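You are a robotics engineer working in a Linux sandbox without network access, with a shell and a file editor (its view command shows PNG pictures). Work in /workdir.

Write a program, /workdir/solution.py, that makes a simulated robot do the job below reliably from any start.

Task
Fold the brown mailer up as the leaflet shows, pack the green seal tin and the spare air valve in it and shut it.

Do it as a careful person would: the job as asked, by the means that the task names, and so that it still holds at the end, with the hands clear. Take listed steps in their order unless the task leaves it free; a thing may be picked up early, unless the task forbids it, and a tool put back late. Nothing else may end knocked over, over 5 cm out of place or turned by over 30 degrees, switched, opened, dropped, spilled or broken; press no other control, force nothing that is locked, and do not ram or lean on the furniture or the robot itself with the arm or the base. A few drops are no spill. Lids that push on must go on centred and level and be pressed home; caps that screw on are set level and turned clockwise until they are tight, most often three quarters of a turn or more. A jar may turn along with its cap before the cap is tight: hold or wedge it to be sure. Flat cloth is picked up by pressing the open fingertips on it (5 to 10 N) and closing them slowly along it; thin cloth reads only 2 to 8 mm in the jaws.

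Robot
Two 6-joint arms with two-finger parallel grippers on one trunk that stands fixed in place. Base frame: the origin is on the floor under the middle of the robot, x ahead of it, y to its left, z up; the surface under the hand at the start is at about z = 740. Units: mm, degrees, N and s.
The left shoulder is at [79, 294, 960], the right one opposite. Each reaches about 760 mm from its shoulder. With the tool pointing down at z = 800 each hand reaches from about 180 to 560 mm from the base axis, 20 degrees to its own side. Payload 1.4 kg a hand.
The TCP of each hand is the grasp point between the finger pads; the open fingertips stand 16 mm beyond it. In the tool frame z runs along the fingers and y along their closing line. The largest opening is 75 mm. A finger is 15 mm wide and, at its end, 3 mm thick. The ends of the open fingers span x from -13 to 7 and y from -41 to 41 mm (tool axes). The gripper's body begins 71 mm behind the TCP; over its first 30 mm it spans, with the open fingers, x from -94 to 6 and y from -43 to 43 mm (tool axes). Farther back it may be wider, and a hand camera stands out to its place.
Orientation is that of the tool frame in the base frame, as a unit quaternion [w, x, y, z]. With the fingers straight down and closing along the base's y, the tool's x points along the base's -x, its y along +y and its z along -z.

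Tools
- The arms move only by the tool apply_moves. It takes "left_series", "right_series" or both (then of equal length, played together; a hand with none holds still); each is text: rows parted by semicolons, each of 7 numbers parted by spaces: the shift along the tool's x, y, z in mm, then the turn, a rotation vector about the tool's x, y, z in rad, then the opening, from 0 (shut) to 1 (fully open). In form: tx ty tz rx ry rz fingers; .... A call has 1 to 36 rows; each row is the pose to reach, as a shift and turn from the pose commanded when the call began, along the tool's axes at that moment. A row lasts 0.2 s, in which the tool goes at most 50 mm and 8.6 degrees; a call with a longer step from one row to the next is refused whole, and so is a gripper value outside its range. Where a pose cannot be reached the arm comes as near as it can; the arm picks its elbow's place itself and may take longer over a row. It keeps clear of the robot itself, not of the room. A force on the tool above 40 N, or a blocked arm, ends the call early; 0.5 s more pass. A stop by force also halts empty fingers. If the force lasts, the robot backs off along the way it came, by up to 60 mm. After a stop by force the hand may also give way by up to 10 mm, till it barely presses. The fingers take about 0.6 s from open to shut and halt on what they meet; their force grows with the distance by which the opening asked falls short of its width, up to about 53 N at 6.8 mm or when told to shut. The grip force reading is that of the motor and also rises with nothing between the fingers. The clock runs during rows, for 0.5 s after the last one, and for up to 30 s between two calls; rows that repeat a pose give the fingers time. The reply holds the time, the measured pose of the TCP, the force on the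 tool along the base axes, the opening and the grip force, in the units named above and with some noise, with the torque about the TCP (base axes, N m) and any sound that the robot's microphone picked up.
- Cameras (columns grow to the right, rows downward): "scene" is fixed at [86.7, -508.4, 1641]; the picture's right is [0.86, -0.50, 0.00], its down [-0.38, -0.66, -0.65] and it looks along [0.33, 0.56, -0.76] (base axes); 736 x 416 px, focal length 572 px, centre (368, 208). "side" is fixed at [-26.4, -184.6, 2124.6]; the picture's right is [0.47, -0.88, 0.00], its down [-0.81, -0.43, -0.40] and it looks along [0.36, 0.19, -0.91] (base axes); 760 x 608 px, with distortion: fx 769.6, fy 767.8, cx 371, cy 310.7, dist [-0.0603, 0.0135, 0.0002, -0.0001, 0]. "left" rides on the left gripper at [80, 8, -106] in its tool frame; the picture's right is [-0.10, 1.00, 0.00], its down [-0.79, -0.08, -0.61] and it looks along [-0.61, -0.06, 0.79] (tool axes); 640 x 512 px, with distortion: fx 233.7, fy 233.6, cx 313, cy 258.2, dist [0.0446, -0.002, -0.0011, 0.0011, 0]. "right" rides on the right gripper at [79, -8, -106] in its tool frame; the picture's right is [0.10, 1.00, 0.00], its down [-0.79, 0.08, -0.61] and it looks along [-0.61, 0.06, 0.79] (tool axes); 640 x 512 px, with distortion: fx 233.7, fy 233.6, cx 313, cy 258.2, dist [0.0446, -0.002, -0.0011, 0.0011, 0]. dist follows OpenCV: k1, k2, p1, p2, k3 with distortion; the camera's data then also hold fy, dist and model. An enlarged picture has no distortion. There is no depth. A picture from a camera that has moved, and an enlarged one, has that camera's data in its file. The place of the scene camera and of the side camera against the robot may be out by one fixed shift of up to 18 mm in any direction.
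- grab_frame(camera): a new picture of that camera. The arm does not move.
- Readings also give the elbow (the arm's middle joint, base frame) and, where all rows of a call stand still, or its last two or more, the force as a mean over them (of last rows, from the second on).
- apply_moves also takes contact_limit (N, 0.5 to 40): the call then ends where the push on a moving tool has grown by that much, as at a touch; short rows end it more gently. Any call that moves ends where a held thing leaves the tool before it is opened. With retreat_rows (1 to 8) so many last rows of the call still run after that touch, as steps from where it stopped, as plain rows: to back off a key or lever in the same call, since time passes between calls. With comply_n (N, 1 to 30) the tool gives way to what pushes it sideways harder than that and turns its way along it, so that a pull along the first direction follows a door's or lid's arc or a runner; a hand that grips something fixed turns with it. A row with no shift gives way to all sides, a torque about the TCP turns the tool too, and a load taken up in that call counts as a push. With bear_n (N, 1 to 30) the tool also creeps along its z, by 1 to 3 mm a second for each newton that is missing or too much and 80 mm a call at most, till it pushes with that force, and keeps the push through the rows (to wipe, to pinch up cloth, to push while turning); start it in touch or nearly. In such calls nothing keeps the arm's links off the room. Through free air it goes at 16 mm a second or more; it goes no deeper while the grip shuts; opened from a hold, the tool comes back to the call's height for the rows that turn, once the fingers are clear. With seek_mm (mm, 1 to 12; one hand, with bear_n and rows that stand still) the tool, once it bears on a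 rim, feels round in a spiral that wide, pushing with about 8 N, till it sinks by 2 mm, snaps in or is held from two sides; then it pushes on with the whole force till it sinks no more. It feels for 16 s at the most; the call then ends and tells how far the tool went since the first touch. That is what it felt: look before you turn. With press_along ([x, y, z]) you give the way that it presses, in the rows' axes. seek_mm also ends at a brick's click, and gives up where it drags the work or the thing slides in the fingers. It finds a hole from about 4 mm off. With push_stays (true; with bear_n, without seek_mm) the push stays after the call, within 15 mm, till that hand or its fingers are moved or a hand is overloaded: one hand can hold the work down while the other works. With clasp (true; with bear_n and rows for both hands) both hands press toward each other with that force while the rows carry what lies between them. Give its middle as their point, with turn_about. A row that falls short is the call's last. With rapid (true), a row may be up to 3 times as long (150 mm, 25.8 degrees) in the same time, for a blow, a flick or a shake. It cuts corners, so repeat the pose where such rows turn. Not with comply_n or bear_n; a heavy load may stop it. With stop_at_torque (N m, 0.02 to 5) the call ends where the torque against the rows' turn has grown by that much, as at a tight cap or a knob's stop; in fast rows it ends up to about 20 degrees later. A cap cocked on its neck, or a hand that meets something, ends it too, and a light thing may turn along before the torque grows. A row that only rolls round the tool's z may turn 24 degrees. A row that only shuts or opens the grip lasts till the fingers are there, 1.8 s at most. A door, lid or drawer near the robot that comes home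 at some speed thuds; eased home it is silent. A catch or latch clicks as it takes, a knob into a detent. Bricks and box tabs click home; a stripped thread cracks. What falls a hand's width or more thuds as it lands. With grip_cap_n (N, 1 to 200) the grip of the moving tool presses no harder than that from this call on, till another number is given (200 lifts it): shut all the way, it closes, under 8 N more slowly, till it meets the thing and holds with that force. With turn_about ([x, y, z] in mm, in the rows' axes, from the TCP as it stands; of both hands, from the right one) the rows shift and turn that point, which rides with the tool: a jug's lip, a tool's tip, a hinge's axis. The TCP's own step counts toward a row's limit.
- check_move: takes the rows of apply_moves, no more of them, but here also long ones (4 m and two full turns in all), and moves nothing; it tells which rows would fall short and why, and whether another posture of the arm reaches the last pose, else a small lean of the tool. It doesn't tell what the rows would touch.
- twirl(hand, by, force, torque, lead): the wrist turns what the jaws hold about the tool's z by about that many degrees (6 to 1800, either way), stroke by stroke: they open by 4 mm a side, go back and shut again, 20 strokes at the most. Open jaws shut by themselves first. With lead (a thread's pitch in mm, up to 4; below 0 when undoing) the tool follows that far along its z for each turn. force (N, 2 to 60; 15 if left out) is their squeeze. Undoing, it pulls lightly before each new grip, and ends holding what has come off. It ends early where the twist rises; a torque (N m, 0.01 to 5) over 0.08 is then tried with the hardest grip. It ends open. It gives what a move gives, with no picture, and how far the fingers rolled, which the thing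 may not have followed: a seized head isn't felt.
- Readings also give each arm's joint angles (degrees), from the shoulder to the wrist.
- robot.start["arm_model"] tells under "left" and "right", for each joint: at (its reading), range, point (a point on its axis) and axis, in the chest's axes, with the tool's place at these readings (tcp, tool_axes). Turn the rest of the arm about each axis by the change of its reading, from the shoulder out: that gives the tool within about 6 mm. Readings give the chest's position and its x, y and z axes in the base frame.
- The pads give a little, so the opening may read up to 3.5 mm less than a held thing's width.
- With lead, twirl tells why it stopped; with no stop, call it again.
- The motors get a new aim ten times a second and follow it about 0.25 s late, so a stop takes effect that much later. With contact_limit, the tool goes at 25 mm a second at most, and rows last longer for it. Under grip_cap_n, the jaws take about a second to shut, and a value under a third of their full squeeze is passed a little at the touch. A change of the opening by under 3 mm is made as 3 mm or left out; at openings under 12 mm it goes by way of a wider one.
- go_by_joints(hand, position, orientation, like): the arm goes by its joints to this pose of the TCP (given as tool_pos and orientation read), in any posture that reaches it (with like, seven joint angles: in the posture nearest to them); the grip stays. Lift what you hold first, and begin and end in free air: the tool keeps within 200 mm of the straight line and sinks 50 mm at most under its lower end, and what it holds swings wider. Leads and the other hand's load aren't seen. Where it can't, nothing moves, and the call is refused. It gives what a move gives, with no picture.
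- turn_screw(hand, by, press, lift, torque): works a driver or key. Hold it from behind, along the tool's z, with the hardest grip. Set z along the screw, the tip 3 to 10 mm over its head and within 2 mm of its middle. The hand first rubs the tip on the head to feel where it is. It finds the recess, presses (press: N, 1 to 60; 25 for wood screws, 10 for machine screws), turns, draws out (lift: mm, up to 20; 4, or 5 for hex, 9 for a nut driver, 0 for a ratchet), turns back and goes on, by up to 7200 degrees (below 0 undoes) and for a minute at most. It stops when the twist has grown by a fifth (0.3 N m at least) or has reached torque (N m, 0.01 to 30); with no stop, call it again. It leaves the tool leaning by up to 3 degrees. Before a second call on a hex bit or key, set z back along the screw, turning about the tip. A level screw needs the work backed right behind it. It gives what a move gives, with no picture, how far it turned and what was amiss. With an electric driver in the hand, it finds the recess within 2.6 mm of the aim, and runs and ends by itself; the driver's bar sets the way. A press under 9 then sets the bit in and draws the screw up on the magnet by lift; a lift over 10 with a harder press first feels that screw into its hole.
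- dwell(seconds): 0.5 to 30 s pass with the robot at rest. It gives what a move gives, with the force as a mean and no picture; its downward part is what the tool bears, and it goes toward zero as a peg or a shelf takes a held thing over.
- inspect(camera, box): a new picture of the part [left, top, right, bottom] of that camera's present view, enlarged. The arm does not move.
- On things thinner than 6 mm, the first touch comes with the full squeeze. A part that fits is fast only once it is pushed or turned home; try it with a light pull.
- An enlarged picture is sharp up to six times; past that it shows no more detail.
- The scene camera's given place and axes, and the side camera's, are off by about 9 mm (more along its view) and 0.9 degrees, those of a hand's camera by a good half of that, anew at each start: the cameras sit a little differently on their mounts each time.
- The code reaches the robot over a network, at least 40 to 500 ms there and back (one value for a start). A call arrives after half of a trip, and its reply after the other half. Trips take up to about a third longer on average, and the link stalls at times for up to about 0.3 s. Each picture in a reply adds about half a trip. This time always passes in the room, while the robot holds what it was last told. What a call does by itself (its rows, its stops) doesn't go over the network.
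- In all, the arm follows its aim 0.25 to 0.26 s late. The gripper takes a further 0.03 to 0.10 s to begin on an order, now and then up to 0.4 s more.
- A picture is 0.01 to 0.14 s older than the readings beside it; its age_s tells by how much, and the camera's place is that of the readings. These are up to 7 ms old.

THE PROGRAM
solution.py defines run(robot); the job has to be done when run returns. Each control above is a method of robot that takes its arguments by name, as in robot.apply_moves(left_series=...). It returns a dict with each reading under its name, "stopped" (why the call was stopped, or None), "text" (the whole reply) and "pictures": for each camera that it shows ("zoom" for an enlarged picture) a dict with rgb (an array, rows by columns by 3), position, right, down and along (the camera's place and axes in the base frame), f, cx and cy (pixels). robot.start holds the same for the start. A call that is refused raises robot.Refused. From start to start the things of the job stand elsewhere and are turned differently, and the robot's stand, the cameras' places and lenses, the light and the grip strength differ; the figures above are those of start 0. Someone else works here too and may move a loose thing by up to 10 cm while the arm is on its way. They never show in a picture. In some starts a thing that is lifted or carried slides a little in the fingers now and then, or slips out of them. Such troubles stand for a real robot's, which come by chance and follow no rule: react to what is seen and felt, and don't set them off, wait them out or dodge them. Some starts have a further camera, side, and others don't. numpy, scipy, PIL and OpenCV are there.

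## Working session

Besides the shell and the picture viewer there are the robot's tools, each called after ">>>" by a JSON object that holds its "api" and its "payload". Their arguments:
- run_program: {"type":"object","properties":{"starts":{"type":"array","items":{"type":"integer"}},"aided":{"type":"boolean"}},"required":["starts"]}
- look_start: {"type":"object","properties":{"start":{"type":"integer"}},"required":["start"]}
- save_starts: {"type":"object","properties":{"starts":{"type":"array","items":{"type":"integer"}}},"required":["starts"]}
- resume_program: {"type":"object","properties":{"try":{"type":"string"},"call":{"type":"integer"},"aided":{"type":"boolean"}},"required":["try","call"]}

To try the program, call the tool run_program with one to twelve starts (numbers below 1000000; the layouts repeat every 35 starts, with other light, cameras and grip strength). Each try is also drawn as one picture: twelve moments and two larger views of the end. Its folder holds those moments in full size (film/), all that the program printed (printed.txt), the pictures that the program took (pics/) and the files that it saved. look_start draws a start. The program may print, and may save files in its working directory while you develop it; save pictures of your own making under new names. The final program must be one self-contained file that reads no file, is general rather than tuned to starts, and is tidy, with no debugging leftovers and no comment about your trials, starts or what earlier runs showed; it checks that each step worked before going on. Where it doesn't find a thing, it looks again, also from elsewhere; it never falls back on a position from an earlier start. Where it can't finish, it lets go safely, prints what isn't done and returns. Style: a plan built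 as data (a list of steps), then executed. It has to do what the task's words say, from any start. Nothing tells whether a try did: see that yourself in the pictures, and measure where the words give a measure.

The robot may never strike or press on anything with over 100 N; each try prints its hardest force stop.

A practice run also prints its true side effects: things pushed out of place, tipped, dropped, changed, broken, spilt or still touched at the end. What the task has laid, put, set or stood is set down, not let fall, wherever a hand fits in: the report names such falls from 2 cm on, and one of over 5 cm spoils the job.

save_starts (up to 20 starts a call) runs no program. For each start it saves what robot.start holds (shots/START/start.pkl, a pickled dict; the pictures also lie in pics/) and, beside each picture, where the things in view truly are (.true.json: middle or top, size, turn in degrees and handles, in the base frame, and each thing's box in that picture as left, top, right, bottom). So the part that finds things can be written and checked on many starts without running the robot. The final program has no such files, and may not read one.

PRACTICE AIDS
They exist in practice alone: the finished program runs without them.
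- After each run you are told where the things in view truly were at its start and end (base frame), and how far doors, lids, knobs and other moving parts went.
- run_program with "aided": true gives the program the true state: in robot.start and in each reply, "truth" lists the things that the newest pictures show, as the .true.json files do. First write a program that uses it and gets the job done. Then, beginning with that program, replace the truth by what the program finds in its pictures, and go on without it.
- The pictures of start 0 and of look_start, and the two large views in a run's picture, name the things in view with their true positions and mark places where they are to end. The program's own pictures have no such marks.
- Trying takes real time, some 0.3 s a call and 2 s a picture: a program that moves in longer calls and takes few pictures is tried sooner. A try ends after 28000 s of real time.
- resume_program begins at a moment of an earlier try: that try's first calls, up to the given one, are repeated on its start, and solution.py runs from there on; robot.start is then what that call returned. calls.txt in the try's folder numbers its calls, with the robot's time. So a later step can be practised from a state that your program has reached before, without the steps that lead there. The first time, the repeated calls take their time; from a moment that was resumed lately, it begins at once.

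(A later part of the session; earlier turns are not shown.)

```bash
cd /workdir && sed -n 350,545p lib/h_job.py
```

```text
        self.move({hand: [over_box(m, hand, 60, -60, 135, 0), over_box(m, hand, -20, -18, 125, 0)]}, step=30, swing=True)
        found = find_thing(self.eyes.look(hand), name)
        self.move({hand: over_box(m, hand, 40, -50, 135, 0)}, step=30)
        if found and found.whole and (abs(m.local(vec(*found.centre, TABLE))) < (85, 50, 1)).all():
            return m.local(np.c_[found.outline, np.full(len(found.outline), TABLE)])

    def put_in(self, name, x):
        hand, m = CARRIER[name], self.mailer
        self.watch(hand)
        self.pick(name, [PACKING_LEAN])

        def at(y, height):
            return packer(m, hand, x, y, height)

        aside = 140 * unit((self.body.pose(hand).tip - at(-30, 0).tip) * (1, 1, 0))
        self.move({hand: at(-30, 40).moved(1.15 * aside)}, step=20)
        self.seen[name].insert(0, self.body.pose(hand).tip[:2])
        self.locate()
        self.require_held(name)
        self.move({hand: [at(-30, 90).moved(aside), at(-25, 90), at(-10, 84), at(-7, 30)]}, step=20)
        self.body.settle(hand)
        self.set_down(name, at(-7, 11))
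        self.move({hand: [at(-10, 50), at(-45, 120)]}, step=15)

    def pack(self, name, x):
        """Lays a thing in the box, and sees that it leaves room for the tuck flap."""
        hand, m = CARRIER[name], self.mailer
        self.bring("wings")
        if self.look_into_box(name) is None:
            self.put_in(name, x)
        for _ in range(3):
            outline = self.look_into_box(name)
            require(outline is not None, f"the {name} is not in the box")
            (x, y, _), short = outline.mean(0), -37 - outline[:, 1].min()
            if short < 5:
                return self.watch(hand)
            stroke = [(max(y, -24) + way, height, press) for way, height, press in ((0, 80, 0), (0, 26, 0), (0, 21, 4), (short, 21, 4), (short, 80, 0))]
            self.move({hand: [over_box(m, hand, SIDE[hand] * x, y, height, 0, press) for y, height, press in stroke]}, step=10)
        raise Failed(f"the {name} lies too near the front wall")

    # ---- folding

    def pivot(self):
        """Where the blank's middle can lie while it turns clear of the leaflet."""
        middle = Mailer(self.stations["blank"]).point(BLANK_MIDDLE)
        while self.room.leaflet_gap(middle[None])[0] < BLANK_RADIUS + 15:
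            middle[1] -= 10
        return middle

    def slider(self, hand, start, end):
        """The most upright fingers that reach both ends of a stroke; None if none do."""
        toward = heading(self.body.arms[hand].shoulder - (start + end) / 2)
        for lean in (0, 4, 8, 12, 16):
            axes = frame(-level(toward) * sin(lean) - UP * cos(lean), level(180 + 10 * SIDE[hand]))
            if all(self.room.clearance(hand, Pose(point + height * UP, axes)) > 10 for point in (start, end) for height in (0, 30)):
                return axes

    def stroke_blank(self, shift, angle):
        """Presses both fingertips on the blank and slides it; where only one reaches, that one draws it along."""
        middle, parts = self.mailer.point(BLANK_MIDDLE), np.linspace(0, 1, 9)
        tracks = {hand: [middle + part * shift + 95 * level((part - 0.5) * angle - 90 * SIDE[hand]) for part in parts] for hand in HANDS}
        axes = {hand: self.slider(hand, track[0], track[-1]) for hand, track in tracks.items()}
        if any(each is None for each in axes.values()):
            track = [middle + 80 * unit(shift) + part * shift for part in parts]
            hand = LEFT if track[4][1] > 0 else RIGHT
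            tracks, axes = {hand: track}, {hand: self.slider(hand, track[0], track[-1])}
            require(axes[hand] is not None, "the blank is out of reach")

        def at(hand, point, height, push=(0, 0, 0)):
            return Pose(point + height * UP, axes[hand], 0, push=push)

        self.move({hand: at(hand, track[0], 30) for hand, track in tracks.items()}, step=35, swing=True)
        self.move({hand: at(hand, track[0], 14) for hand, track in tracks.items()}, step=10)
        self.body.settle(*tracks, within=1.5)
        depth = dict.fromkeys(tracks, 4)
        for _ in range(4):
            self.move({hand: at(hand, track[0], depth[hand], -8 * UP) for hand, track in tracks.items()}, step=7)
            light = [hand for hand in tracks if self.body.force(hand)[2] < 11]
            if not light:
                break
            depth.update({hand: depth[hand] - 2 for hand in light})
        self.move({hand: [at(hand, b, depth[hand], 6 * unit(b - a) - 8 * UP) for a, b in zip(track, track[1:])]
                   + [at(hand, track[-1], 4, -4 * UP)] for hand, track in tracks.items()}, step=7)
        self.move({hand: at(hand, track[-1], 35) for hand, track in tracks.items()}, step=15)

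    def turn_blank(self):
        """Slides and turns the blank till it lies before the robot with its lid to the right."""
        m, goal, share = self.mailer, Mailer(self.stations["blank"]), 0.55
        self.find_blank()
        for _ in range(20):
            rest = wrap(goal.place[2] - m.place[2])
            shift = (self.pivot() if abs(rest) > 25 else goal.point(BLANK_MIDDLE)) - m.point(BLANK_MIDDLE)
            if np.linalg.norm(shift) < 20 and abs(rest) < 6:
                return
            if shift[1] < -60:
                shift[0] = min(shift[0], 0)
            distance, yaw = np.linalg.norm(shift), m.place[2]
            angle = np.clip(rest / share, -66, 66) if distance < 60 else 0
            self.stroke_blank(shift * min(1.2, 130 / distance), angle)
            self.find_blank()
            if abs(angle) > 15:
                share = np.clip(wrap(m.place[2] - yaw) / angle, 0.25, 0.9)
        raise Failed("the blank does not follow the fingers")

    def raise_back(self):
        """Pins the back wall and turns the rest of the blank up about its crease."""
        m, body = self.mailer, self.body
        m.tipped = True
        self.watch(*HANDS)
        self.locate("back")
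        self.move({LEFT: lifter(m, -119, 60 + 165 * sin(m.angles["back"])), RIGHT: back_pin(m, 50)}, step=40, swing=True)
        self.move({RIGHT: [back_pin(m, 14), back_pin(m, 3, 4)]}, step=6)
        self.move({RIGHT: back_pin(m, 3, 19)}, step=3)
        for force in (12, 12, 14, 10, 14, 12, 12):
            self.locate("back", doubt=2)
            if m.angles["back"] < 3.5:
                self.pry_front_edge(force)
            elif self.scoop_front_edge():
                break
        else:
            raise Failed("the blank's front edge does not come up")

        def sweep(angle, force=3):
            return lifter_on_arc(m, angle, np.interp(angle, (90, 135), (85, 66)),
                                 np.interp(angle, (60, 90, 135), (52, 35, 12)), along=force, lean=15)

        self.move({LEFT: [lifter_on_arc(m, 45, 105, 55, along=2, lean=15), lifter_on_arc(m, 65, 88, 52, along=2, lean=15)]}, step=12)
        self.move({LEFT: [sweep(angle) for angle in np.linspace(90, 133, 4)]}, step=15)
        body.wait(3)
        self.move({LEFT: [sweep(angle, 0) for angle in np.linspace(130, 70, 4)] + [lifter(m, -100, 120, 20)]}, step=20)
        self.move({LEFT: lifter(m, -180, 150, 10), RIGHT: [back_pin(m, 25), back_pin(m, 130, y=150, lean=25)]}, step=25)
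        m.angles["back"] = 78
        self.watch(*HANDS)
        self.locate("back")
        require(m.angles["back"] > 55, "the base does not stay up")

    def pry_front_edge(self, force):
        """Lifts the front edge by the friction of a pad that pushes against it, so that it stays off the table."""
        m = self.mailer

        def flat(y, height, inward=0, press=0):
            return lifter(m, y, height, 8, inward, press, gap=70)

        def lifted(angle, push, radius=164.3):
            return lifter_on_arc(m, angle, radius, 8 + 0.8 * angle, push, floor=self.floor, gap=70)

        self.move({LEFT: flat(-124, 25)}, step=15)
        self.move({LEFT: [flat(-124, 10), flat(-124, -2, press=2)]}, step=6)
        self.floor = m.local(self.body.pose(LEFT).tip)[2]
        self.move({LEFT: [flat(-113, self.floor - 2, 3, 4), flat(-113, self.floor - 3, force, 7), lifted(2, force)]}, step=3)
        self.move({LEFT: [lifted(angle, force) for angle in (8, 15, 22, 29, 36)]}, step=6)
        self.move({LEFT: [lifted(26, 6), lifted(16, 3), lifted(12, 0, 182)]}, step=10)

    def scoop_front_edge(self):
        """Slips a slanting fingertip under the raised edge and lifts it; tells whether the blank came along."""
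        m, floor = self.mailer, self.floor + 5

        def lifted(angle, radius, pitch, radial=0, along=0):
            return lifter_on_arc(m, angle, radius, pitch, radial, along, pitch - 55 if pitch > 55 else 0, floor)

        self.move({LEFT: lifter(m, -140, 30, 30)}, step=15, hold=2)
        self.move({LEFT: [lifter(m, -130, floor + 8, 45), lifter(m, -122, floor, 45, 0, 1)]}, step=8)
        self.move({LEFT: [lifter(m, -104, floor, 45, 3, 1), lifted(8, 154, 55, 3), lifted(20, 150, 65, 2, 1), lifted(34, 138, 65, 1, 2)]}, step=6)
        m.angles["back"] = 34
        self.locate("back", doubt=2)
        if m.angles["back"] < 24:
            self.move({LEFT: lifted(25, 190, 45)}, step=15)
        return m.angles["back"] >= 24

    def raise_front(self):
        """Takes the front wall, brings the base down under it and creases it."""
        m, hand = self.mailer, RIGHT
        self.watch(*HANDS)
        self.locate("back")

        def grip(angle, tipped=0, **more):
            return front_grip(m, hand, angle, tipped=tipped, **more)

        tipped = m.angles["back"]
        self.move({hand: grip(tipped, tipped, gap=50, up=100)}, step=25, swing=True)
        self.move({hand: grip(tipped, tipped, gap=50)}, step=20)
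        self.body.settle(hand)
        self.move({hand: grip(tipped, tipped, gap=0)}, hold=3, grip_cap_n=FULL_GRIP)
        require(1 < self.body.gap(hand) < 5, "the front wall is not in the jaws")
        self.move({hand: [grip(90 - 4 * part, tipped * part) for part in np.linspace(1, 0, 7)[1:]]}, step=15)
        m.tipped = False
        self.move({hand: [grip(angle, press=4) for angle in (100, 112, 124, 138)]}, step=10)
        self.body.wait(8)
        self.move({hand: [grip(angle, press=2) for angle in (120, 100)] + [grip(HELD_FRONT, press=6)]}, step=15)
        m.angles.update(front=HELD_FRONT, back=62)
        self.locate("back")
        self.attach(hand)
        self.carry(LEFT, 30)

    def fold_ears(self, hand):
        m = self.mailer
```

```bash
cd /workdir && cat lib/a_math.py lib/b_arm.py lib/i_plan.py
```

```text
"""Folds a flat mailer into a box with two arms, packs a tin and a valve in it and shuts it."""
from dataclasses import dataclass

import cv2
import numpy as np
from scipy.ndimage import map_coordinates
from scipy.optimize import least_squares
from scipy.spatial.transform import Rotation

LEFT, RIGHT = HANDS = ("left", "right")
SIDE = {LEFT: -1, RIGHT: 1}
OTHER = {LEFT: RIGHT, RIGHT: LEFT}
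TIN, VALVE = "tin", "valve"
SIZE = {TIN: np.array([53.0, 53.0]), VALVE: np.array([31.0, 68.0])}
TABLE = 740.0
UP = np.array([0.0, 0.0, 1.0])


class Failed(Exception):
    """A step has not had its effect."""


def require(condition, complaint):
    if not condition:
        raise Failed(complaint)


# ---------------------------------------------------------------- geometry (mm, degrees)

def vec(*values):
    return np.array(values, float)


def cos(degrees):
    return np.cos(np.radians(degrees))


def sin(degrees):
    return np.sin(np.radians(degrees))


def heading(v):
    return np.degrees(np.arctan2(v[1], v[0]))


def level(degrees):
    return vec(cos(degrees), sin(degrees), 0)


def unit(v):
    return v / np.maximum(np.linalg.norm(v, axis=-1, keepdims=True), 1e-9)


def wrap(degrees):
    return (degrees + 180.0) % 360.0 - 180.0


def turn(rotvec):
    return cv2.Rodrigues(np.asarray(rotvec, float))[0]


def about(axis, degrees):
    return turn(np.asarray(axis, float) * np.radians(degrees))


def rotvec(matrix):
    return Rotation.from_matrix(matrix).as_rotvec()


def frame(z, x):
    """Axes with the given z, and x as near to the given one as may be."""
    z, x = unit(vec(*z)), vec(*x)
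    x = unit(x - z * (x @ z))
    return np.c_[x, np.cross(z, x), z]


def refine(residuals, x, mean, spread, scale, rounds=3):
    """Robust Gauss-Newton steps under a Gaussian prior; gives the estimate and its information."""
    prior = np.diag(spread ** -2.0)
    for _ in range(rounds):
        r = residuals(x)
        J = np.array([(residuals(x + 0.01 * e) - r) / 0.01 for e in np.eye(len(x))]).T
        weight = 1 / (scale ** 2 + r ** 2)
        information = J.T @ (J * weight[:, None]) + prior
        x = x - np.linalg.solve(information, J.T @ (weight * r) + prior @ (x - mean))
    return x, information


# ---------------------------------------------------------------- the arms

UPPER_ARM, FOREARM, WRIST_LINK, SHOULDER_OFFSET, ELBOW_BEND = 264.0, 252.2, 74.1, 20.0, 13.8
WRIST_IN_TOOL = vec(-44, 0, -166.2)
TIP = vec(-1, 0, 16)
JOINT_LOW, JOINT_HIGH = vec(-140, -80, 20, -86, -84, -115), vec(140, 116, 170, 86, 84, 115)
FRICTION_LAG = vec(0.0, 0.35, 0.35, 0.75, 0.65, 0.7)
STIFFNESS = vec(300, 200, 200, 17, 17, 12)
# Joint offsets (degrees), give of shoulder, elbow and wrist under weight, tool offset (mm).
CALIBRATION_SPREAD = vec(1, 1.5, 1.5, 2.5, 2.5, 3, 0.3, 0.6, 0.8, 1.5, 1.5, 1.5)


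class Arm:
    """Kinematics of one arm, with what is known of its errors. Joint angles are in degrees."""

    def __init__(self, hand):
        self.hand = hand
        self.shoulder = vec(60, -300 * SIDE[hand], 960)
        self.calibration = np.zeros(len(CALIBRATION_SPREAD))
        self.mount = np.zeros(6)
        self.command = None
        self.adrift = False
        self.aim = None
        self.of = TIP
        self.push = np.zeros(3)
        self.opening = 1.0
        self.lead = np.zeros(6)
        self.trim = np.zeros(6)

    def solve(self, p, R):
        w = p + R @ WRIST_IN_TOOL - self.shoulder
        yaw = heading(w)
        out, across, z = level(yaw), level(yaw + 90), R[:, 2]
        lean = np.degrees(np.arctan2(z @ out, z[2])) % 360
        side = np.degrees(np.arcsin(np.clip(z @ across, -1, 1)))
        r, h = w @ out - SHOULDER_OFFSET - WRIST_LINK * sin(lean), w[2] - WRIST_LINK * cos(lean)
        bend = (r * r + h * h - UPPER_ARM ** 2 - FOREARM ** 2) / (2 * UPPER_ARM * FOREARM)
        elbow = np.degrees(np.arccos(np.clip(bend, -1, 1)))
        lift = np.degrees(np.arctan2(r, h) - np.arctan2(FOREARM * sin(elbow), UPPER_ARM + FOREARM * cos(elbow)))
        x = out * cos(lean) - UP * sin(lean)
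        roll = np.degrees(np.arctan2(R[:, 0] @ np.cross(z, x), R[:, 0] @ x))
        return vec(yaw, lift, elbow + ELBOW_BEND, lean - lift - elbow - ELBOW_BEND, side, roll)

    def chain(self, q):
        """The places of shoulder, elbow, forearm's end and wrist, and the tool's axes."""
        out, across = level(q[0]), level(q[0] + 90)
        points, lean = [self.shoulder + SHOULDER_OFFSET * out], q[1] + q[2] + q[3]
        for length, angle in ((UPPER_ARM, q[1]), (FOREARM, q[1] + q[2] - ELBOW_BEND), (WRIST_LINK, lean)):
            points.append(points[-1] + length * (out * sin(angle) + UP * cos(angle)))
        z = (out * sin(lean) + UP * cos(lean)) * cos(q[4]) + across * sin(q[4])
        x = out * cos(lean) - UP * sin(lean)
        x = x * cos(q[5]) + np.cross(z, x) * sin(q[5])
        return np.array(points), np.c_[x, np.cross(z, x), z]

    def forward(self, q):
        points, R = self.chain(q)
        return points[3] - R @ WRIST_IN_TOOL, R

    def error(self, q, calibration):
        points, R = self.chain(q)
        reach = (np.r_[points, [points[3] + 56 * R[:, 2]]] @ level(q[0])) / 100
        load = [sum(mass * (reach[at] - reach[joint]) for at, mass in ((1, 1.0), (2, 0.8), (4, 1.0)) if at > joint)
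                for joint in range(3)]
        return calibration[:6] + np.r_[0, calibration[6:9] * (load - vec(10, 4, 0)), 0, 0]

    def true_pose(self, q, calibration=None):
        """Where the tool really is when the motors read q."""
        calibration = self.calibration if calibration is None else calibration
        p, R = self.forward(q + self.error(q, calibration))
        return p + R @ calibration[9:], R

    def motors(self, p, R):
        """The motor readings at which the tool really is at this pose."""
        q = self.solve(p - R @ self.calibration[9:], R)
        return q - self.error(q - self.calibration[:6], self.calibration)

    def strain(self, q, push, of):
        """How far the soft joints must be sent beyond q for a point of the tool to push with this force."""
        if not push.any():
            return np.zeros(6)
        tips = np.array([p + R @ of for p, R in map(self.forward, [q, *(q + 0.1 * np.eye(6))])])
        torque = (tips[1:] - tips[0]) @ push / 1000 / np.radians(0.1)
        return np.degrees(torque / STIFFNESS)


class Pose:
    """A tool pose in the base frame, the fingers' opening in mm (None keeps it) and the fingertip's push in N."""

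    def __init__(self, point, axes, gap=None, of=TIP, push=(0, 0, 0)):
        self.p, self.R, self.gap, self.of, self.push = point - axes @ of, axes, gap, of, vec(*push)

    def at(self, of):
        return self.p + self.R @ of

    @property
    def tip(self):
        return self.at(self.of)

    def moved(self, shift=(0, 0, 0), gap=None, push=(0, 0, 0)):
        return Pose(self.tip + shift, self.R, self.gap if gap is None else gap, self.of, push)

    def turned(self, centre, rotation, gap=None, push=(0, 0, 0)):
        return Pose(centre + rotation @ (self.tip - centre), rotation @ self.R, gap, self.of, push)


class Body:
    """Moves both arms through true poses and keeps their readings."""

    def __init__(self, robot):
        self.robot = robot
        self.arms = {hand: Arm(hand) for hand in HANDS}
        self.reply = robot.start
        self.clicks = 0
        for hand, arm in self.arms.items():
            arm.opening = self.gap(hand) / 75
            self.resync(hand)

    def reading(self, hand):
        w, x, y, z = self.reply[hand + "_orientation"]
        return vec(*self.reply[hand + "_tool_pos"]), Rotation.from_quat([x, y, z, w]).as_matrix()

    def joints(self, hand):
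        return self.arms[hand].solve(*self.reading(hand))

    def pose(self, hand):
        arm = self.arms[hand]
        p, R = arm.true_pose(self.joints(hand))
        return Pose(p + R @ arm.of, R, of=arm.of)

    def aimed(self, hand):
        arm = self.arms[hand]
        p, R = arm.true_pose(arm.aim)
        return Pose(p + R @ arm.of, R, of=arm.of, push=arm.push)

    def lag(self, hand):
        """How far the fingertip stands from where it was sent."""
        return self.pose(hand).tip - self.aimed(hand).tip

    def gap(self, hand):
        return self.reply[hand + "_finger_gap"]

    def force(self, hand):
        return vec(*self.reply[hand + "_wrist_force"])

    def resync(self, hand):
        arm = self.arms[hand]
        arm.command, arm.aim = self.reading(hand), self.joints(hand)
        arm.lead, arm.push = np.zeros(6), np.zeros(3)

    def jump(self, hand, pose):
        """Goes to a pose in free air by the joints, which also fixes the commanded pose."""
        arm = self.arms[hand]
        q = arm.motors(pose.p, pose.R)
        p, R = arm.forward(q)
        x, y, z, w = Rotation.from_matrix(R).as_quat()
        self.take(self.robot.go_by_joints(hand=hand, position=[float(v) for v in p],
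                                          orientation=[float(v) for v in (w, x, y, z)]))
        arm.command, arm.aim, arm.lead, arm.push, arm.adrift = (p, R), q, np.zeros(6), np.zeros(3), False

    def rows(self, paths, step, swing):
        """Cuts the paths into rows of joint angles and openings, played together."""
        now = {hand: (self.aimed(hand), self.arms[hand].opening) for hand in paths}
        rows = {hand: [] for hand in paths}
        for i in range(max(map(len, paths.values()))):
            legs, count = {}, 1
            for hand, path in paths.items():
                (a, opening), b, arm = now[hand], path[min(i, len(path) - 1)], self.arms[hand]
                qa, qb = arm.motors(a.p, a.R), arm.motors(b.p, b.R)
                turned = rotvec(a.R.T @ b.R)
                way, angle = np.linalg.norm(b.tip - a.at(b.of)), np.degrees(np.linalg.norm(turned))
                if swing:
                    stations = [arm.forward(qa + f * (qb - qa)) for f in np.linspace(0, 1, 7)]
                    way = 6 * max(np.linalg.norm(v[0] - u[0]) for u, v in zip(stations, stations[1:]))
                    angle = 6 * np.degrees(max(np.linalg.norm(rotvec(u[1].T @ v[1])) for u, v in zip(stations, stations[1:])))
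                change = np.linalg.norm(b.push - a.push)
                count = max(count, int(np.ceil(max(way / step, angle / 6.5, change / (4 + step / 4)))))
                now[hand] = b, opening if b.gap is None else b.gap / 75
                legs[hand] = a, b, qa, qb, turned, opening
            for hand, (a, b, qa, qb, turned, opening) in legs.items():
                for f in np.arange(1, count + 1) / count:
                    at = Pose(a.at(b.of) + f * (b.tip - a.at(b.of)), a.R @ turn(f * turned), of=b.of)
                    p, R = at.p, at.R
                    if swing:
                        p, R = self.arms[hand].true_pose(qa + f * (qb - qa))
                        p = p + UP * max(0, (at.tip - p - R @ b.of)[2])
                    q = self.arms[hand].motors(p, R)
                    rows[hand].append((q, opening + f * (now[hand][1] - opening), a.push + f * (b.push - a.push), b.of))
        return rows

    def move(self, paths, step=25, swing=False, hold=0, **options):
        """Leads the fingertips along straight lines or, with swing, by the joints but no lower than those lines."""
        paths = {hand: path if isinstance(path, list) else [path] for hand, path in paths.items()}
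        for hand in paths:
            if swing and self.arms[hand].adrift:
                self.jump(hand, self.pose(hand))
        rows = {hand: row + row[-1:] * hold for hand, row in self.rows(paths, step, swing).items()}
        sent = {}
        for hand, row in rows.items():
            arm, sent[hand] = self.arms[hand], []
            before, lead = arm.aim, arm.lead
            for q, opening, push, arm.of in row:
                lead = np.clip(lead + 3 * (q - before), -FRICTION_LAG, FRICTION_LAG)
                sent[hand].append((arm.forward(q + lead + arm.trim + arm.strain(q, push, arm.of)), opening, q, lead, push))
                before = q
        self.play(sent, options)

    def play(self, sent, options):
        while any(sent.values()):
            count = min(36, *map(len, sent.values()))
            for hand, row in sent.items():
                R0 = self.arms[hand].command[1]
                count = min([count] + [i for i in range(1, count) if np.trace(R0.T @ row[i][0][1]) < -0.6])
            series = {}
            for hand, row in sent.items():
                p0, R0 = self.arms[hand].command
                lines, last = [], (p0, R0)
                for (p, R), opening, *_ in row[:count]:
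                    shift, turned = p - last[0], rotvec(last[1].T @ R)
                    part = min(1, 49 / (np.linalg.norm(shift) + 1e-9), 0.148 / (np.linalg.norm(turned) + 1e-9))
                    last = last[0] + part * shift, last[1] @ turn(part * turned)
                    numbers = *(R0.T @ (last[0] - p0)), *rotvec(R0.T @ last[1]), np.clip(opening, 0, 1)
                    lines.append(" ".join(f"{v:.5f}" for v in numbers))
                series[hand + "_series"] = "; ".join(lines)
                arm = self.arms[hand]
                arm.command, (_, arm.opening, arm.aim, arm.lead, arm.push) = last, row[count - 1]
            self.take(self.robot.apply_moves(**series, **options))
            for hand in sent:
                self.arms[hand].adrift |= hand + " hand out of reach" in self.reply["text"]
            stopped = self.reply["stopped"]
            if stopped:
                for hand in sent:
                    self.resync(hand)
                    self.arms[hand].adrift |= "force" in stopped
                require("held thing" in stopped, stopped)
                count = max(1, min(count, int(stopped.split("row ")[1].split()[0])))
            sent = {hand: row[count:] for hand, row in sent.items()}

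    def take(self, reply):
        self.reply = reply
        self.clicks += any("heard" in line and "click" in line for line in reply["text"].splitlines())

    def wait(self, seconds):
        self.take(self.robot.dwell(seconds=seconds))

    def settle(self, *hands, within=1.0):
        """Trims the commands till the free fingertips stand where they were sent."""
        for _ in range(4):
            off = [hand for hand in hands if np.linalg.norm(self.lag(hand)) > within]
            if not off:
                return
            for hand in off:
                arm = self.arms[hand]
                arm.trim = np.clip(arm.trim + 0.9 * (arm.aim - self.joints(hand)), -3, 3)
            self.move({hand: self.aimed(hand) for hand in off})


# ---------------------------------------------------------------- the plan

@dataclass
class Step:
    name: str
    action: object
    arguments: tuple = ()
    tries: int = 3


PLAN = [
    Step("find the blank and calibrate", Job.survey),
    Step("make room: the valve", Job.clear, (VALVE,), 5),
    Step("make room: the tin", Job.clear, (TIN,), 5),
    Step("turn the blank", Job.turn_blank),
    Step("raise the back wall", Job.raise_back),
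    Step("raise the front wall", Job.raise_front),
    Step("fold the left ears in", Job.fold_ears, (LEFT,)),
    Step("fold the right ears in", Job.fold_ears, (RIGHT,)),
    Step("hold both walls upright", Job.square_walls, (RIGHT,), 1),
    Step("roll the right side in", Job.lock_side, (RIGHT,), 1),
    Step("lock the right side", Job.finish_side, (RIGHT,), 1),
    Step("roll the left side in", Job.lock_side, (LEFT,), 1),
    Step("lock the left side", Job.finish_side, (LEFT,), 1),
    Step("pack the valve", Job.pack, (VALVE, 33), 5),
    Step("pack the tin", Job.pack, (TIN, 25), 5),
    Step("fold the right wing", Job.fold_wing, (RIGHT,)),
    Step("fold the left wing", Job.fold_wing, (LEFT,)),
    Step("fold the tuck flap", Job.fold_flap, (RIGHT,)),
    Step("tuck the flap in", Job.tuck_flap, (RIGHT,)),
    Step("press the lid home", Job.press_lid, (RIGHT,)),
]


def carry_out(step, job, refusal):
    for _ in range(step.tries):
        try:
            step.action(job, *step.arguments)
            return True
        except (Failed, refusal) as trouble:
            print(f"{step.name}: {trouble}")
        try:
            job.let_go()
        except (Failed, refusal) as trouble:
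            print(f"letting go: {trouble}")
    return False


def run(robot):
    job = Job(robot)
    for number, step in enumerate(PLAN):
        if not carry_out(step, job, robot.Refused):
            print("Not done:", "; ".join(rest.name for rest in PLAN[number:]))
            return
    print("The mailer is folded, packed and shut.")
```

```bash
cd /workdir && cat lib/f_poses.py lib/g_room.py lib/dev.py mk.py
```

```text
# ---------------------------------------------------------------- poses of the hands
# Those that take a hand are written for the right one and mirrored for the left.

X_AXIS = vec(1, 0, 0)
PACKING_LEAN = 30


def pointing(point, camera, lean, gap=None, push=(0, 0, 0)):
    """Fingers down, leaning toward the camera, which stands at this heading from them."""
    side = level(camera)
    return Pose(point, frame(-side * sin(lean) - UP * cos(lean), side), gap, push=push)


def lookout(hand, m):
    """Open fingers that point at the mailer from the hand's own side."""
    s, (x, y) = SIDE[hand], np.clip(m.place[:2], (410, -240), (460, 60))
    aside = 170 + 35 * max(0, s * cos(m.place[2]))
    return Pose(vec(x - 95, y - aside * s, TABLE + 150), frame((0.35, 0.55 * s, -0.75), (-0.5, -0.8 * s, 0)), 75)


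def calibration_tour(hand, x, y):
    s = -SIDE[hand]
    for ahead, aside, height, yaw, inward, forward in (
            (0, 20, 110, 0, 0, 0), (0, 40, 50, -45, 0, 0), (-20, 40, 50, 0, 35, 0), (0, 20, 50, 90, 30, 0),
            (0, 40, 50, 60, 0, 0), (20, 40, 50, 0, -5, 35), (-60, 70, 50, 20, -15, -5), (-30, 90, 60, -10, 50, 10)):
        axes = about(X_AXIS, -s * inward) @ about((0, 1, 0), -forward) @ about(UP, -s * yaw) @ np.diag([-1.0, 1, -1])
        yield Pose(vec(np.clip(x, 350, 410) + ahead, s * (aside + max(s * y, -20)), TABLE + height), axes, 75)


def back_pin(m, height, press=0, y=92, lean=52):
    """A shut fingertip that pins the back wall to the table."""
    return m.tool(RIGHT, (15, y, height), (-0.25, -sin(lean), -cos(lean)), X_AXIS, 0, (0, -press / 8, -press), vec(-1, 3, 16))


def lifter(m, y, height, pitch=-3, inward=0, press=0, lean=0, gap=0):
    """A fingertip at the blank's front edge: of shut jaws the inner one's back, of open jaws the outer one's pad."""
    along = (-sin(lean), sin(pitch) * cos(lean), -cos(pitch) * cos(lean))
    return m.tool(RIGHT, (25, y, height), along, X_AXIS, gap, (0, inward, -press), vec(-1, gap / 2 or -3, 16))


def lifter_on_arc(m, angle, radius=164.3, pitch=-3, radial=0, along=0, lean=0, floor=-2, gap=0):
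    """The same fingertip on its way round the back crease."""
    return lifter(m, BACK_CREASE[1] - radius * cos(angle), floor + radius * sin(angle), pitch,
                  radial * cos(angle) + along * sin(angle), radial * sin(angle) - along * cos(angle), lean, gap)


def front_grip(m, hand, angle, gap=None, press=0, up=33, tipped=0):
    """Jaws on the front wall, which stands at this angle to the table."""
    x, lean = 40, 24
    rise = vec(0, -cos(angle), sin(angle))
    foot = BACK_CREASE + vec(x, -103 * cos(tipped), 103 * sin(tipped))
    return m.tool(hand, foot + up * rise, -rise * cos(lean) - X_AXIS * sin(lean), X_AXIS, gap, (0, 0, -press))


def leaning(m, hand, point, outward, forward, camera, gap=0, push=(0, 0, 0)):
    along = (-np.tan(np.radians(outward)), np.tan(np.radians(forward)), -1)
    return m.tool(hand, point, along, level(camera), gap, push)


def ear_pusher(m, hand, end, angle, forward, camera, radius, height, force=0):
    """A shut fingertip behind the front (end -1) or back (end 1) ear, folded so far."""
    point = (90 + radius * cos(angle) + 8 * sin(angle), end * (51.5 - radius * sin(angle) + 8 * cos(angle)), height)
    return leaning(m, hand, point, 48, forward, camera, push=force * vec(-sin(angle), -end * cos(angle), 0))


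def straddle(m, hand, x, height, outward=0, gap=0, push=(0, 0, 0), forward=30, y=-16):
    """Jaws across a side wall, placed by the inner fingertip."""
    pose = leaning(m, hand, (x, y, height), outward, forward, -90, gap, push)
    across = pose.R[:, 1] * np.sign(pose.R[:, 1] @ m.axes[:, 0] * SIDE[hand])
    return pose.moved(across * gap / 2, push=pose.push)


def side_raiser(m, hand, angle, outward, gap, force=1.5):
    """The inner fingertip under the side flap, raised so far."""
    radius = np.interp(angle, (10, 50), (108, 92))
    x, height = 93.3 + radius * cos(angle) + 4 * sin(angle), 1.5 + radius * sin(angle) - 4 * cos(angle)
    return straddle(m, hand, x, height, outward, gap, force * vec(-sin(angle), 0, cos(angle)))


def side_roller(m, hand, angle, outward, gap, radius, force=3, press=0):
    """The inner fingertip on the inner wall, rolled so far over the outer one."""
    centre = vec(np.interp(angle, (0, 180), (93.3, 86.6)), np.interp(angle, (0, 90, 180), (63, 66, 63)))
    x, height = centre + radius * vec(-sin(angle), cos(angle)) + 2.5 * vec(cos(angle), sin(angle))
    return straddle(m, hand, x, height, outward, gap, -force * vec(cos(angle), 0, sin(angle)) - press * UP)


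def side_grip(m, hand, height, gap=0, press=0, forward=32, y=-16):
    """Jaws centred on a standing side wall."""
    return straddle(m, hand, 90 - gap / 2, height, 0, gap, (0, 0, -press), forward, y)


def ear_grip(m, hand, y, height, gap=0, press=0, back=90):
    """Jaws across the ears; they turn with the back wall, which stands at this angle."""
    pose = straddle(m, hand, 90 - gap / 2, height, 0, gap, forward=44, y=y)
    return pose.turned(m.point(BACK_CREASE), about(m.axes[:, 0], back - 90), gap, (0, 0, -press))


def packer(m, hand, x, y, height):
    """Jaws that carry a thing over or into the box."""
    return m.tool(hand, (x, y, height), (0, sin(PACKING_LEAN), -cos(PACKING_LEAN)), (0, -1, 0))


def over_box(m, hand, x, y, height, gap, press=0):
    """Nearly upright fingers over or in the open box; the camera looks down into it."""
    return m.tool(hand, (x, y, height), (-sin(12), sin(11), -1), X_AXIS, gap, (0, 0, -press))


def lid_grip(m, hand, flap, up, x, lean, gap=None, press=0):
    """Jaws on the tuck flap, folded so far, over the upright lid; below the crease they hold the lid too."""
    rise = vec(0, -sin(flap), cos(flap))
    return m.tool(hand, LID_CREASE + vec(x, 0, 99.5) + up * rise, -rise * cos(lean) - X_AXIS * sin(lean), X_AXIS, gap, (0, 0, -press))


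def wing_pusher(m, hand, angle, radius=32, behind=7, up=62, force=0):
    """A shut fingertip behind a wing of the upright lid, folded so far."""
    point = LID_CREASE + vec(82 + radius * cos(angle) + behind * sin(angle), behind * cos(angle) - radius * sin(angle), up)
    return m.tool(hand, point, (-sin(58), 0, -cos(58)), (0, -0.3, 1), 0, force * vec(-sin(angle), -cos(angle), 0))


def roof_grip(m, hand, lid, flap, gap=None, above=0, press=0):
    """Upright jaws over the flap's crease, the front fingertip on the flap and the other on the lid."""
    tip = LID_CREASE + 99.5 * vec(0, -sin(lid), cos(lid)) + 38 * vec(0, -sin(lid + flap), cos(lid + flap))
    tip = tip + (2 + above) * vec(0, cos(lid + flap), sin(lid + flap))
    if gap is None:
        gap = ((LID_CREASE - tip) @ vec(0, cos(lid), sin(lid)) + BOARD / 2) / cos(lid)
    return m.tool(hand, tip + vec(5, gap / 2, 0), (-sin(32), 0, -cos(32)), X_AXIS, gap, (0, 0, -press), vec(6, 0, 16))


def lid_pusher(m, hand, lid, tilt, gap, press):
    """The rear one of these fingertips on the lid, shut so far; the jaws tilt toward the front."""
    point = LID_CREASE + 76 * vec(0, -sin(lid), cos(lid)) + vec(5, 0, BOARD / 2)
    along = about(X_AXIS, tilt) @ (-sin(32), 0, -cos(32))
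    return m.tool(hand, point, along, X_AXIS, gap, (0, 0, -press), vec(6, -SIDE[hand] * gap / 2, 16))


# ---------------------------------------------------------------- where to work

STAND_FRONT, STAND_TOP = 150, 930
HAND_BALLS = vec((80, 0, -122, 20), (-75, 40, -65, 25), (-75, -40, -65, 25), (-15, 40, -65, 22), (-15, -40, -65, 22), (0, 0, 5, 12))
WALLS_UP = {"front": 90, "back": 60}
BOXED = {"front": 90, "back": 90, **{f"{hand} {part}": 90 for hand in HANDS for part in ("front ear", "back ear", "outer", "top", "inner")}}


def blank_poses(m):
    return {LEFT: [lifter(m, -130, 5, 45), lifter_on_arc(m, 20, 150, 65, lean=10), lifter_on_arc(m, 12, 182, 18, gap=70), lifter_on_arc(m, 36, pitch=37, gap=70), lifter(m, -180, 150, 10), lifter_on_arc(m, 45, 105, 55, lean=15), lifter_on_arc(m, 133, 66, 12, lean=15)],
            RIGHT: [back_pin(m, 3), back_pin(m, 130, y=150, lean=25), front_grip(m, RIGHT, 80, up=100, tipped=80), front_grip(m, RIGHT, 138)]}


def holding_poses(m, hand):
    return [front_grip(m, hand, 91), front_grip(m, hand, 78), ear_grip(m, hand, 10, 17) if hand == LEFT else side_grip(m, hand, 36)]


def side_poses(m, hand):
    return [leaning(m, hand, (170, 92, 22), 48, 10, -90), leaning(m, hand, (150, 48, 30), 48, 38, 5),
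            ear_pusher(m, hand, -1, 0, 12, 0, 37, 36), ear_pusher(m, hand, -1, 140, 0, 0, 37, 36), ear_pusher(m, hand, 1, 145, 21, 9, 31, 28),
            straddle(m, hand, 250, 70, 52), straddle(m, hand, 240, 14, 52), side_raiser(m, hand, 88, 48, 40), side_grip(m, hand, 100, 30, y=-56)]


def wing_poses(m, hand):
    return [wing_pusher(m, hand, 0, 90, 28), wing_pusher(m, hand, 0), wing_pusher(m, hand, 160), lid_grip(m, hand, 0, -8, 55, 35),
            lid_grip(m, hand, 0, 50, 100, 45), packer(m, hand, 30, -30, 92), packer(m, hand, 30, -7, 11), over_box(m, hand, -20, -18, 125, 0)]


# Name -> (the place wished for, the least distance from the table's edge, the mailer's shape, the hands' farthest poses).
STATIONS = {
    "blank": ((410, -45, 183), 85, {}, blank_poses),
    LEFT: ((415, -130, -89), 80, WALLS_UP, lambda m: {LEFT: side_poses(m, LEFT), RIGHT: holding_poses(m, RIGHT)}),
    RIGHT: ((415, -5, -90), 80, WALLS_UP, lambda m: {RIGHT: side_poses(m, RIGHT) + [ear_grip(m, RIGHT, 9, 90, 44, back=60)], LEFT: holding_poses(m, LEFT)}),
    "wings": ((415, -5, -89), 80, BOXED, lambda m: {hand: wing_poses(m, hand) for hand in HANDS}),
    "flap": ((435, -35, -108), 80, BOXED,
             lambda m: {RIGHT: [lid_grip(m, RIGHT, 80, 24, 30, 30), roof_grip(m, RIGHT, 0, 46, 44, above=25)]}),
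}


class Room:
    """What the arms have to mind: the table's edge, the leaflet, the robot's stand and their own limits."""

    def __init__(self, arms, edge, corner, facing):
        self.arms, self.edge, self.corner = arms, edge, corner
        self.leaflet_axes = about(UP, facing) @ about((0, 1, 0), LEAFLET_LEAN)

    def leaflet_gap(self, points):
        depth, along, up = ((points - self.corner) @ self.leaflet_axes).T
        return np.linalg.norm([np.minimum(depth, 0), np.minimum(along, 0), np.maximum(up - LEAFLET_HEIGHT, 0)], axis=0) - np.maximum(
            np.minimum(depth, along), 0)

    def clearance(self, hand, pose):
        """Millimetres that the hand and wrist have to spare at this pose; a degree in a joint counts for 2.5."""
        arm = self.arms[hand]
        q = arm.solve(pose.p, pose.R)
        (_, _, forearm, wrist), _ = arm.chain(q)
        housing = wrist - 60 * (level(q[0]) * cos(q[1:4].sum()) - UP * sin(q[1:4].sum()))
        balls = np.r_[pose.p + HAND_BALLS[:, :3] @ pose.R.T, [wrist, housing, forearm]]
        radii = np.r_[HAND_BALLS[:, 3], 30, 35, 42]
        stand = np.maximum(balls[:, 0] - STAND_FRONT, balls[:, 2] - STAND_TOP) + 10
        joints = 2.5 * min((q - JOINT_LOW).min(), (JOINT_HIGH - q).min())
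        stretch = 2 * (UPPER_ARM + FOREARM) * (1 - cos((q[2] - ELBOW_BEND) / 2))
        return min(joints, stretch, (np.minimum(self.leaflet_gap(balls), stand) - radii).min())

    def spare(self, name, place):
        """The clearances of the mailer and the hands when it stands here for the work of this station."""
        _, inset, angles, poses = STATIONS[name]
        m = Mailer(place, angles)
        hands = [self.clearance(hand, pose) for hand, each in poses(m).items() for pose in each]
        return vec(*hands, self.leaflet_gap(m.outline()[0]).min() + 10, 40 + 2 * (place[0] - self.edge - inset))

    def station(self, name):
        """The place nearest to the wished one that leaves enough to spare."""
        wish = vec(*STATIONS[name][0])

        def shortfalls(place):
            return np.r_[np.maximum(40 - self.spare(name, place), 0), (place - wish) * (0.15, 0.08, 0.5)]

        starts = [wish + (x, y, yaw) for x in (0, -45) for y in (0, -110, 45) for yaw in (0, 6)]
        start = min(starts, key=lambda place: np.linalg.norm(shortfalls(place)))
        return least_squares(shortfalls, start, x_scale=(20, 20, 4), max_nfev=12).x




# ---------------------------------------------------------------- development only
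import pickle, base64, inspect, time, traceback
np.set_printoptions(precision=1, suppress=True, linewidth=200)
TN = {'front wall': 'front', 'back wall': 'back', 'tuck flap': 'flap', 'green seal tin': 'tin', 'spare air valve': 'valve'}
def short(n):
    n = n.replace('brown mailer ', '')
    return TN.get(n, n.replace(' wall top', ' top').replace(' lid wing', ' wing').replace(' wall', ''))
def abbr(n): return ''.join(w[0] for w in n.split()).upper() if ' ' in n else n
class Spy:
    """wraps the robot: counts calls, keeps the truth, says when rows fall short"""
    def __init__(s, robot, calls=0):
        s.r = robot; s.start = robot.start; s.Refused = robot.Refused; s.truth = {}; s.when = {}; s.calls = calls; s.grabs = 0; s.clock = 0; s.keep(robot.start)
    def keep(s, r):
        for t in r.get('truth') or []: s.truth[short(t['name'])] = t; s.when[short(t['name'])] = s.calls
        s.clock = r.get('clock', s.clock)
        return r
    def __getattr__(s, name):
        def call(**kw):
            s.calls += 1; s.grabs += name == 'grab_frame'
            r = s.keep(getattr(s.r, name)(**kw))
            if r.get('stopped'): log('   STOP', caller(), r['stopped'][:110])
            if name == 'apply_moves' and 'short' in r['text']: log('   SHORT', caller(), [l for l in r['text'].split('\n') if 'short' in l][0][:160])
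            for l in r.get('text', '').split('\n'):
                if 'heard' in l.lower(): log('   HEAR', caller(), l[:100])
            return r
        return call
    def fresh(s, n): return s.when.get(n, -99) >= s.calls - 2
    def angles(s): return {n: t['now'] for n, t in s.truth.items() if n in PANELS and s.fresh(n)}
    def place(s, tipped):
        if tipped:
            t = s.truth['back']; yaw = heading(t['axis']); return vec(*(vec(*t['pivot']) - 51.5 * level(yaw + 90))[:2], yaw)
        t = s.truth['brown mailer']; return vec(*t['centre'][:2], t['yaw'])
SPY = None; LOG = []; RECORDS = []
def log(*a):
    LOG.append(f'{SPY.calls:4d} {SPY.clock:4.0f} ' + ' '.join(str(x) for x in a)); open('log.txt', 'w').write('\n'.join(LOG) + '\n')
def caller():
    f = inspect.currentframe().f_back
    while f:
        if isinstance(f.f_locals.get('self'), Job) and f.f_code.co_name not in ('locate', 'watch'): return f'{f.f_code.co_name}:{f.f_lineno}'
        f = f.f_back
_rows = Body.rows
def rows_checked(self, paths, step, swing):
    rows = _rows(self, paths, step, swing)
    for h, row in rows.items():
        Q = np.array([q for q, *_ in row]); sl = np.minimum(Q - JOINT_LOW, JOINT_HIGH - Q)
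        if sl.min() < 0: log('   LIMIT', caller(), h, 'joint', sl.min(0).argmin() + 1, Q[sl.min(1).argmin()])
    return rows
Body.rows = rows_checked
_look = Eyes.look
def look_noted(self, hand):
    v = _look(self, hand); v.call, v.hand = SPY.grabs, hand; return v
Eyes.look = look_noted
_fit = fit_mailer
def fit_mailer(views, guess, loose, *more):
    rec = dict(where=caller(), views=[(v.call, v.hand, v.place, v.q, v.doubt) for v in views], guess=flat(guess), loose=loose, more=more, holder=JOB.holder)
    import copy; rec = copy.deepcopy(rec); RECORDS.append(rec)
    if SPY.truth: rec.update(place=SPY.place(guess.tipped), angles=SPY.angles(), tilt=SPY.truth['brown mailer']['tilt'], z=SPY.truth['brown mailer']['centre'][2])
    pickle.dump(RECORDS, open('locates.pkl', 'wb'))
    m, mis = _fit(views, guess, loose, *more)
    if not SPY.truth:
        log(' loc', rec['where'], m.place.round().astype(int), ' '.join(f'{abbr(n)}={m.angles[n]:.0f}' for n in loose), f'mis {mis:.2f}', 'BAD' * (mis > 0.07)); return m, mis
    d = m.place - rec['place']; d[2] = wrap(d[2]); A = rec['angles']
    if 'gauge' not in JOB.__dict__ and mis < 0.04: JOB.gauge = d.copy()
    d = d - JOB.__dict__.get('gauge', 0)
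    bad = np.linalg.norm(d[:2]) > 7 or abs(d[2]) > 3 or any(abs(m.angles[n] - A[n]) > 7 for n in loose if n in A) or mis > 0.07
    log(' loc', rec['where'], rec['place'].round().astype(int), 'err', d.round().astype(int), ' '.join(f'{abbr(n)}={a:.0f}' + (f'({m.angles[n] - a:+.0f})' if n in loose else '') for n, a in A.items() if n in loose or n in ("front",) and a > 5 or abs(a - m.angles[n]) > 3 + 7 * (n[-3:] in ('top', 'ner'))),
        f'tilt {rec["tilt"]}' if rec['tilt'] > 2 and not guess.tipped else '', f'mis {mis:.2f}', 'BAD' if bad else '')
    return m, mis
_find = Job.find
def find_noted(self, name):
    r = _find(self, name)
    if name in SPY.truth: t = SPY.truth[name]; log(' find', name, t['centre'][:2], 'err', r[0] - t['centre'][:2], f"{wrap(2 * (r[1] - t['yaw'])) / 2:.0f}" if name == VALVE else '')
    else: log(' find', name, r[0], round(r[1]))
    return r
Job.find = find_noted
def flat(o):
    if isinstance(o, (Job, Body, Arm, Eyes, Mailer, Pose, Room)): return ('obj', type(o).__name__, {k: flat(v) for k, v in o.__dict__.items() if k not in ('robot', 'move') and not (k == 'arms' and isinstance(o, Room)) and not (k == 'body' and isinstance(o, Eyes))})
    if isinstance(o, dict): return {k: flat(v) for k, v in o.items() if k not in ('pictures', 'truth')}
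    return o
def unflat(o):
    if isinstance(o, tuple) and len(o) == 3 and isinstance(o[0], str) and o[0] == 'obj':
        c = globals()[o[1]]; x = c.__new__(c); x.__dict__.update({k: unflat(v) for k, v in o[2].items()}); return x
    if isinstance(o, dict): return {k: unflat(v) for k, v in o.items()}
    return o
def checkpoint(name):
    pickle.dump((SPY.calls, flat(JOB)), open(f'ck_{name}.pkl', 'wb'))
def begin(robot):
    global SPY, JOB
    if STATE:
        calls, state = min((pickle.loads(base64.b64decode(s)) for s in STATE), key=lambda s: sum(np.abs(vec(*s[1][2]['body'][2]['reply'][h + '_tool_pos']) - robot.start[h + '_tool_pos']).sum() for h in HANDS) + abs(s[1][2]['body'][2]['reply']['clock'] - robot.start['clock'])); SPY = Spy(robot, calls); JOB = unflat(state)
        for o, fresh in ((JOB, Job(SPY)),):
            for k, v in fresh.__dict__.items(): o.__dict__.setdefault(k, v)
            for h in HANDS:
                for k, v in fresh.body.arms[h].__dict__.items(): o.body.arms[h].__dict__.setdefault(k, v)
            for k, v in fresh.body.__dict__.items(): o.body.__dict__.setdefault(k, v)
        JOB.body.robot = SPY; JOB.eyes.body = JOB.body; JOB.move = JOB.body.move
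        if JOB.room: JOB.room.arms = JOB.body.arms; JOB.stations = {n: JOB.room.station(n) for n in STATIONS}
    else:
        SPY = Spy(robot); JOB = Job(SPY)
    return JOB
TRACE = set()
_move = Body.move
def move_traced(self, paths, *a, **k):
    _move(self, paths, *a, **k); c = caller()
    if c and c.split(':')[0] in TRACE and inspect.currentframe().f_back.f_code.co_name != 'settle':
        if TRACE_PIC: SPY.grab_frame(camera=TRACE_PIC)
        st(c, *TRACE_NAMES)
Body.move = move_traced; TRACE_PIC = None; TRACE_NAMES = ()
_print = print
def print(*a):
    _print(*a); log('PRINT', *a)
def run(robot):
    job = begin(robot)
    for number, step in list(enumerate(PLAN))[FIRST:LAST]:
        checkpoint(number); log(f'== {number} {step.name}')
        try: ok = carry_out(step, job, robot.Refused)
        except Exception: print(traceback.format_exc()[-700:]); return
        if not ok: print('NOT DONE', number, step.name); return
        if number == 0: log(' miss', job.eyes.miss, 'room', job.room.edge, job.room.corner, heading(job.room.leaflet_axes[:, 1]) - 90, [p.round().astype(int).tolist() for p in job.stations.values()], 'blank', job.mailer.place, SPY.place(False) if SPY.truth else '', job.seen, [SPY.truth.get('leaflet', {}).get(k) for k in ('centre', 'yaw')])
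    checkpoint(min(LAST, len(PLAN))); print('DONE', f'{SPY.clock:.0f}s')
def st(tag, *names, pic=None):
    b, m = JOB.body, JOB.mailer
    if pic: SPY.grab_frame(camera=pic)
    F = lambda h: (vec(*b.reply[h + '_wrist_force']) @ m.axes).round().astype(int)
    log(f'   {tag}:', *[f"{h[0]} {m.local(b.pose(h).tip).round().astype(int)} F{F(h)} g{b.gap(h):.0f}" for h in HANDS], *[f"{abbr(n)}={SPY.truth[n]['now']:.0f}" for n in names if n in SPY.truth],
        *([m.local(vec(*SPY.truth['brown mailer']['centre'])).round(), f"{wrap(SPY.truth['brown mailer']['yaw'] - m.place[2]):.0f} tilt {SPY.truth['brown mailer']['tilt']}"] if pic else []))
SIDEN = lambda h: (h + ' outer', h + ' top', h + ' inner', h + ' front ear', h + ' back ear', 'front', 'back')
# usage: mk.py [final] [first=N last=N crutch=N ck=RUN,RUN name=CK extra=file]
import sys,base64,glob,pickle
o=dict(a.split('=') if '=' in a else (a,1) for a in sys.argv[1:])
src=''.join(open(f).read() for f in sorted(glob.glob('/workdir/lib/[a-z]_*.py')))
if 'final' not in o:
    src+=open('/workdir/lib/dev.py').read()
    first=o.get('first','0'); states=[]
    for ck in (o['ck'].split(',') if 'ck' in o else []):
        for f in sorted(glob.glob(f"/workdir/runs/{ck}/ck_{o.get('name',first)}.pkl") or glob.glob(f"/workdir/runs/{ck}_*/ck_{o.get('name',first)}.pkl")):
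            raw=open(f,'rb').read(); states.append(base64.b64encode(raw)); print('resume',f.split('/')[-2],'call',pickle.loads(raw)[0])
    src+=f"FIRST,LAST,CRUTCH={first},{o.get('last',99)},{o.get('crutch',0)}\nSTATE={states!r}\n"
    for f in (o['extra'].split(',') if 'extra' in o else []): src+=open(f).read()
open('/workdir/solution.py','w').write(src); compile(src,'solution.py','exec')
```

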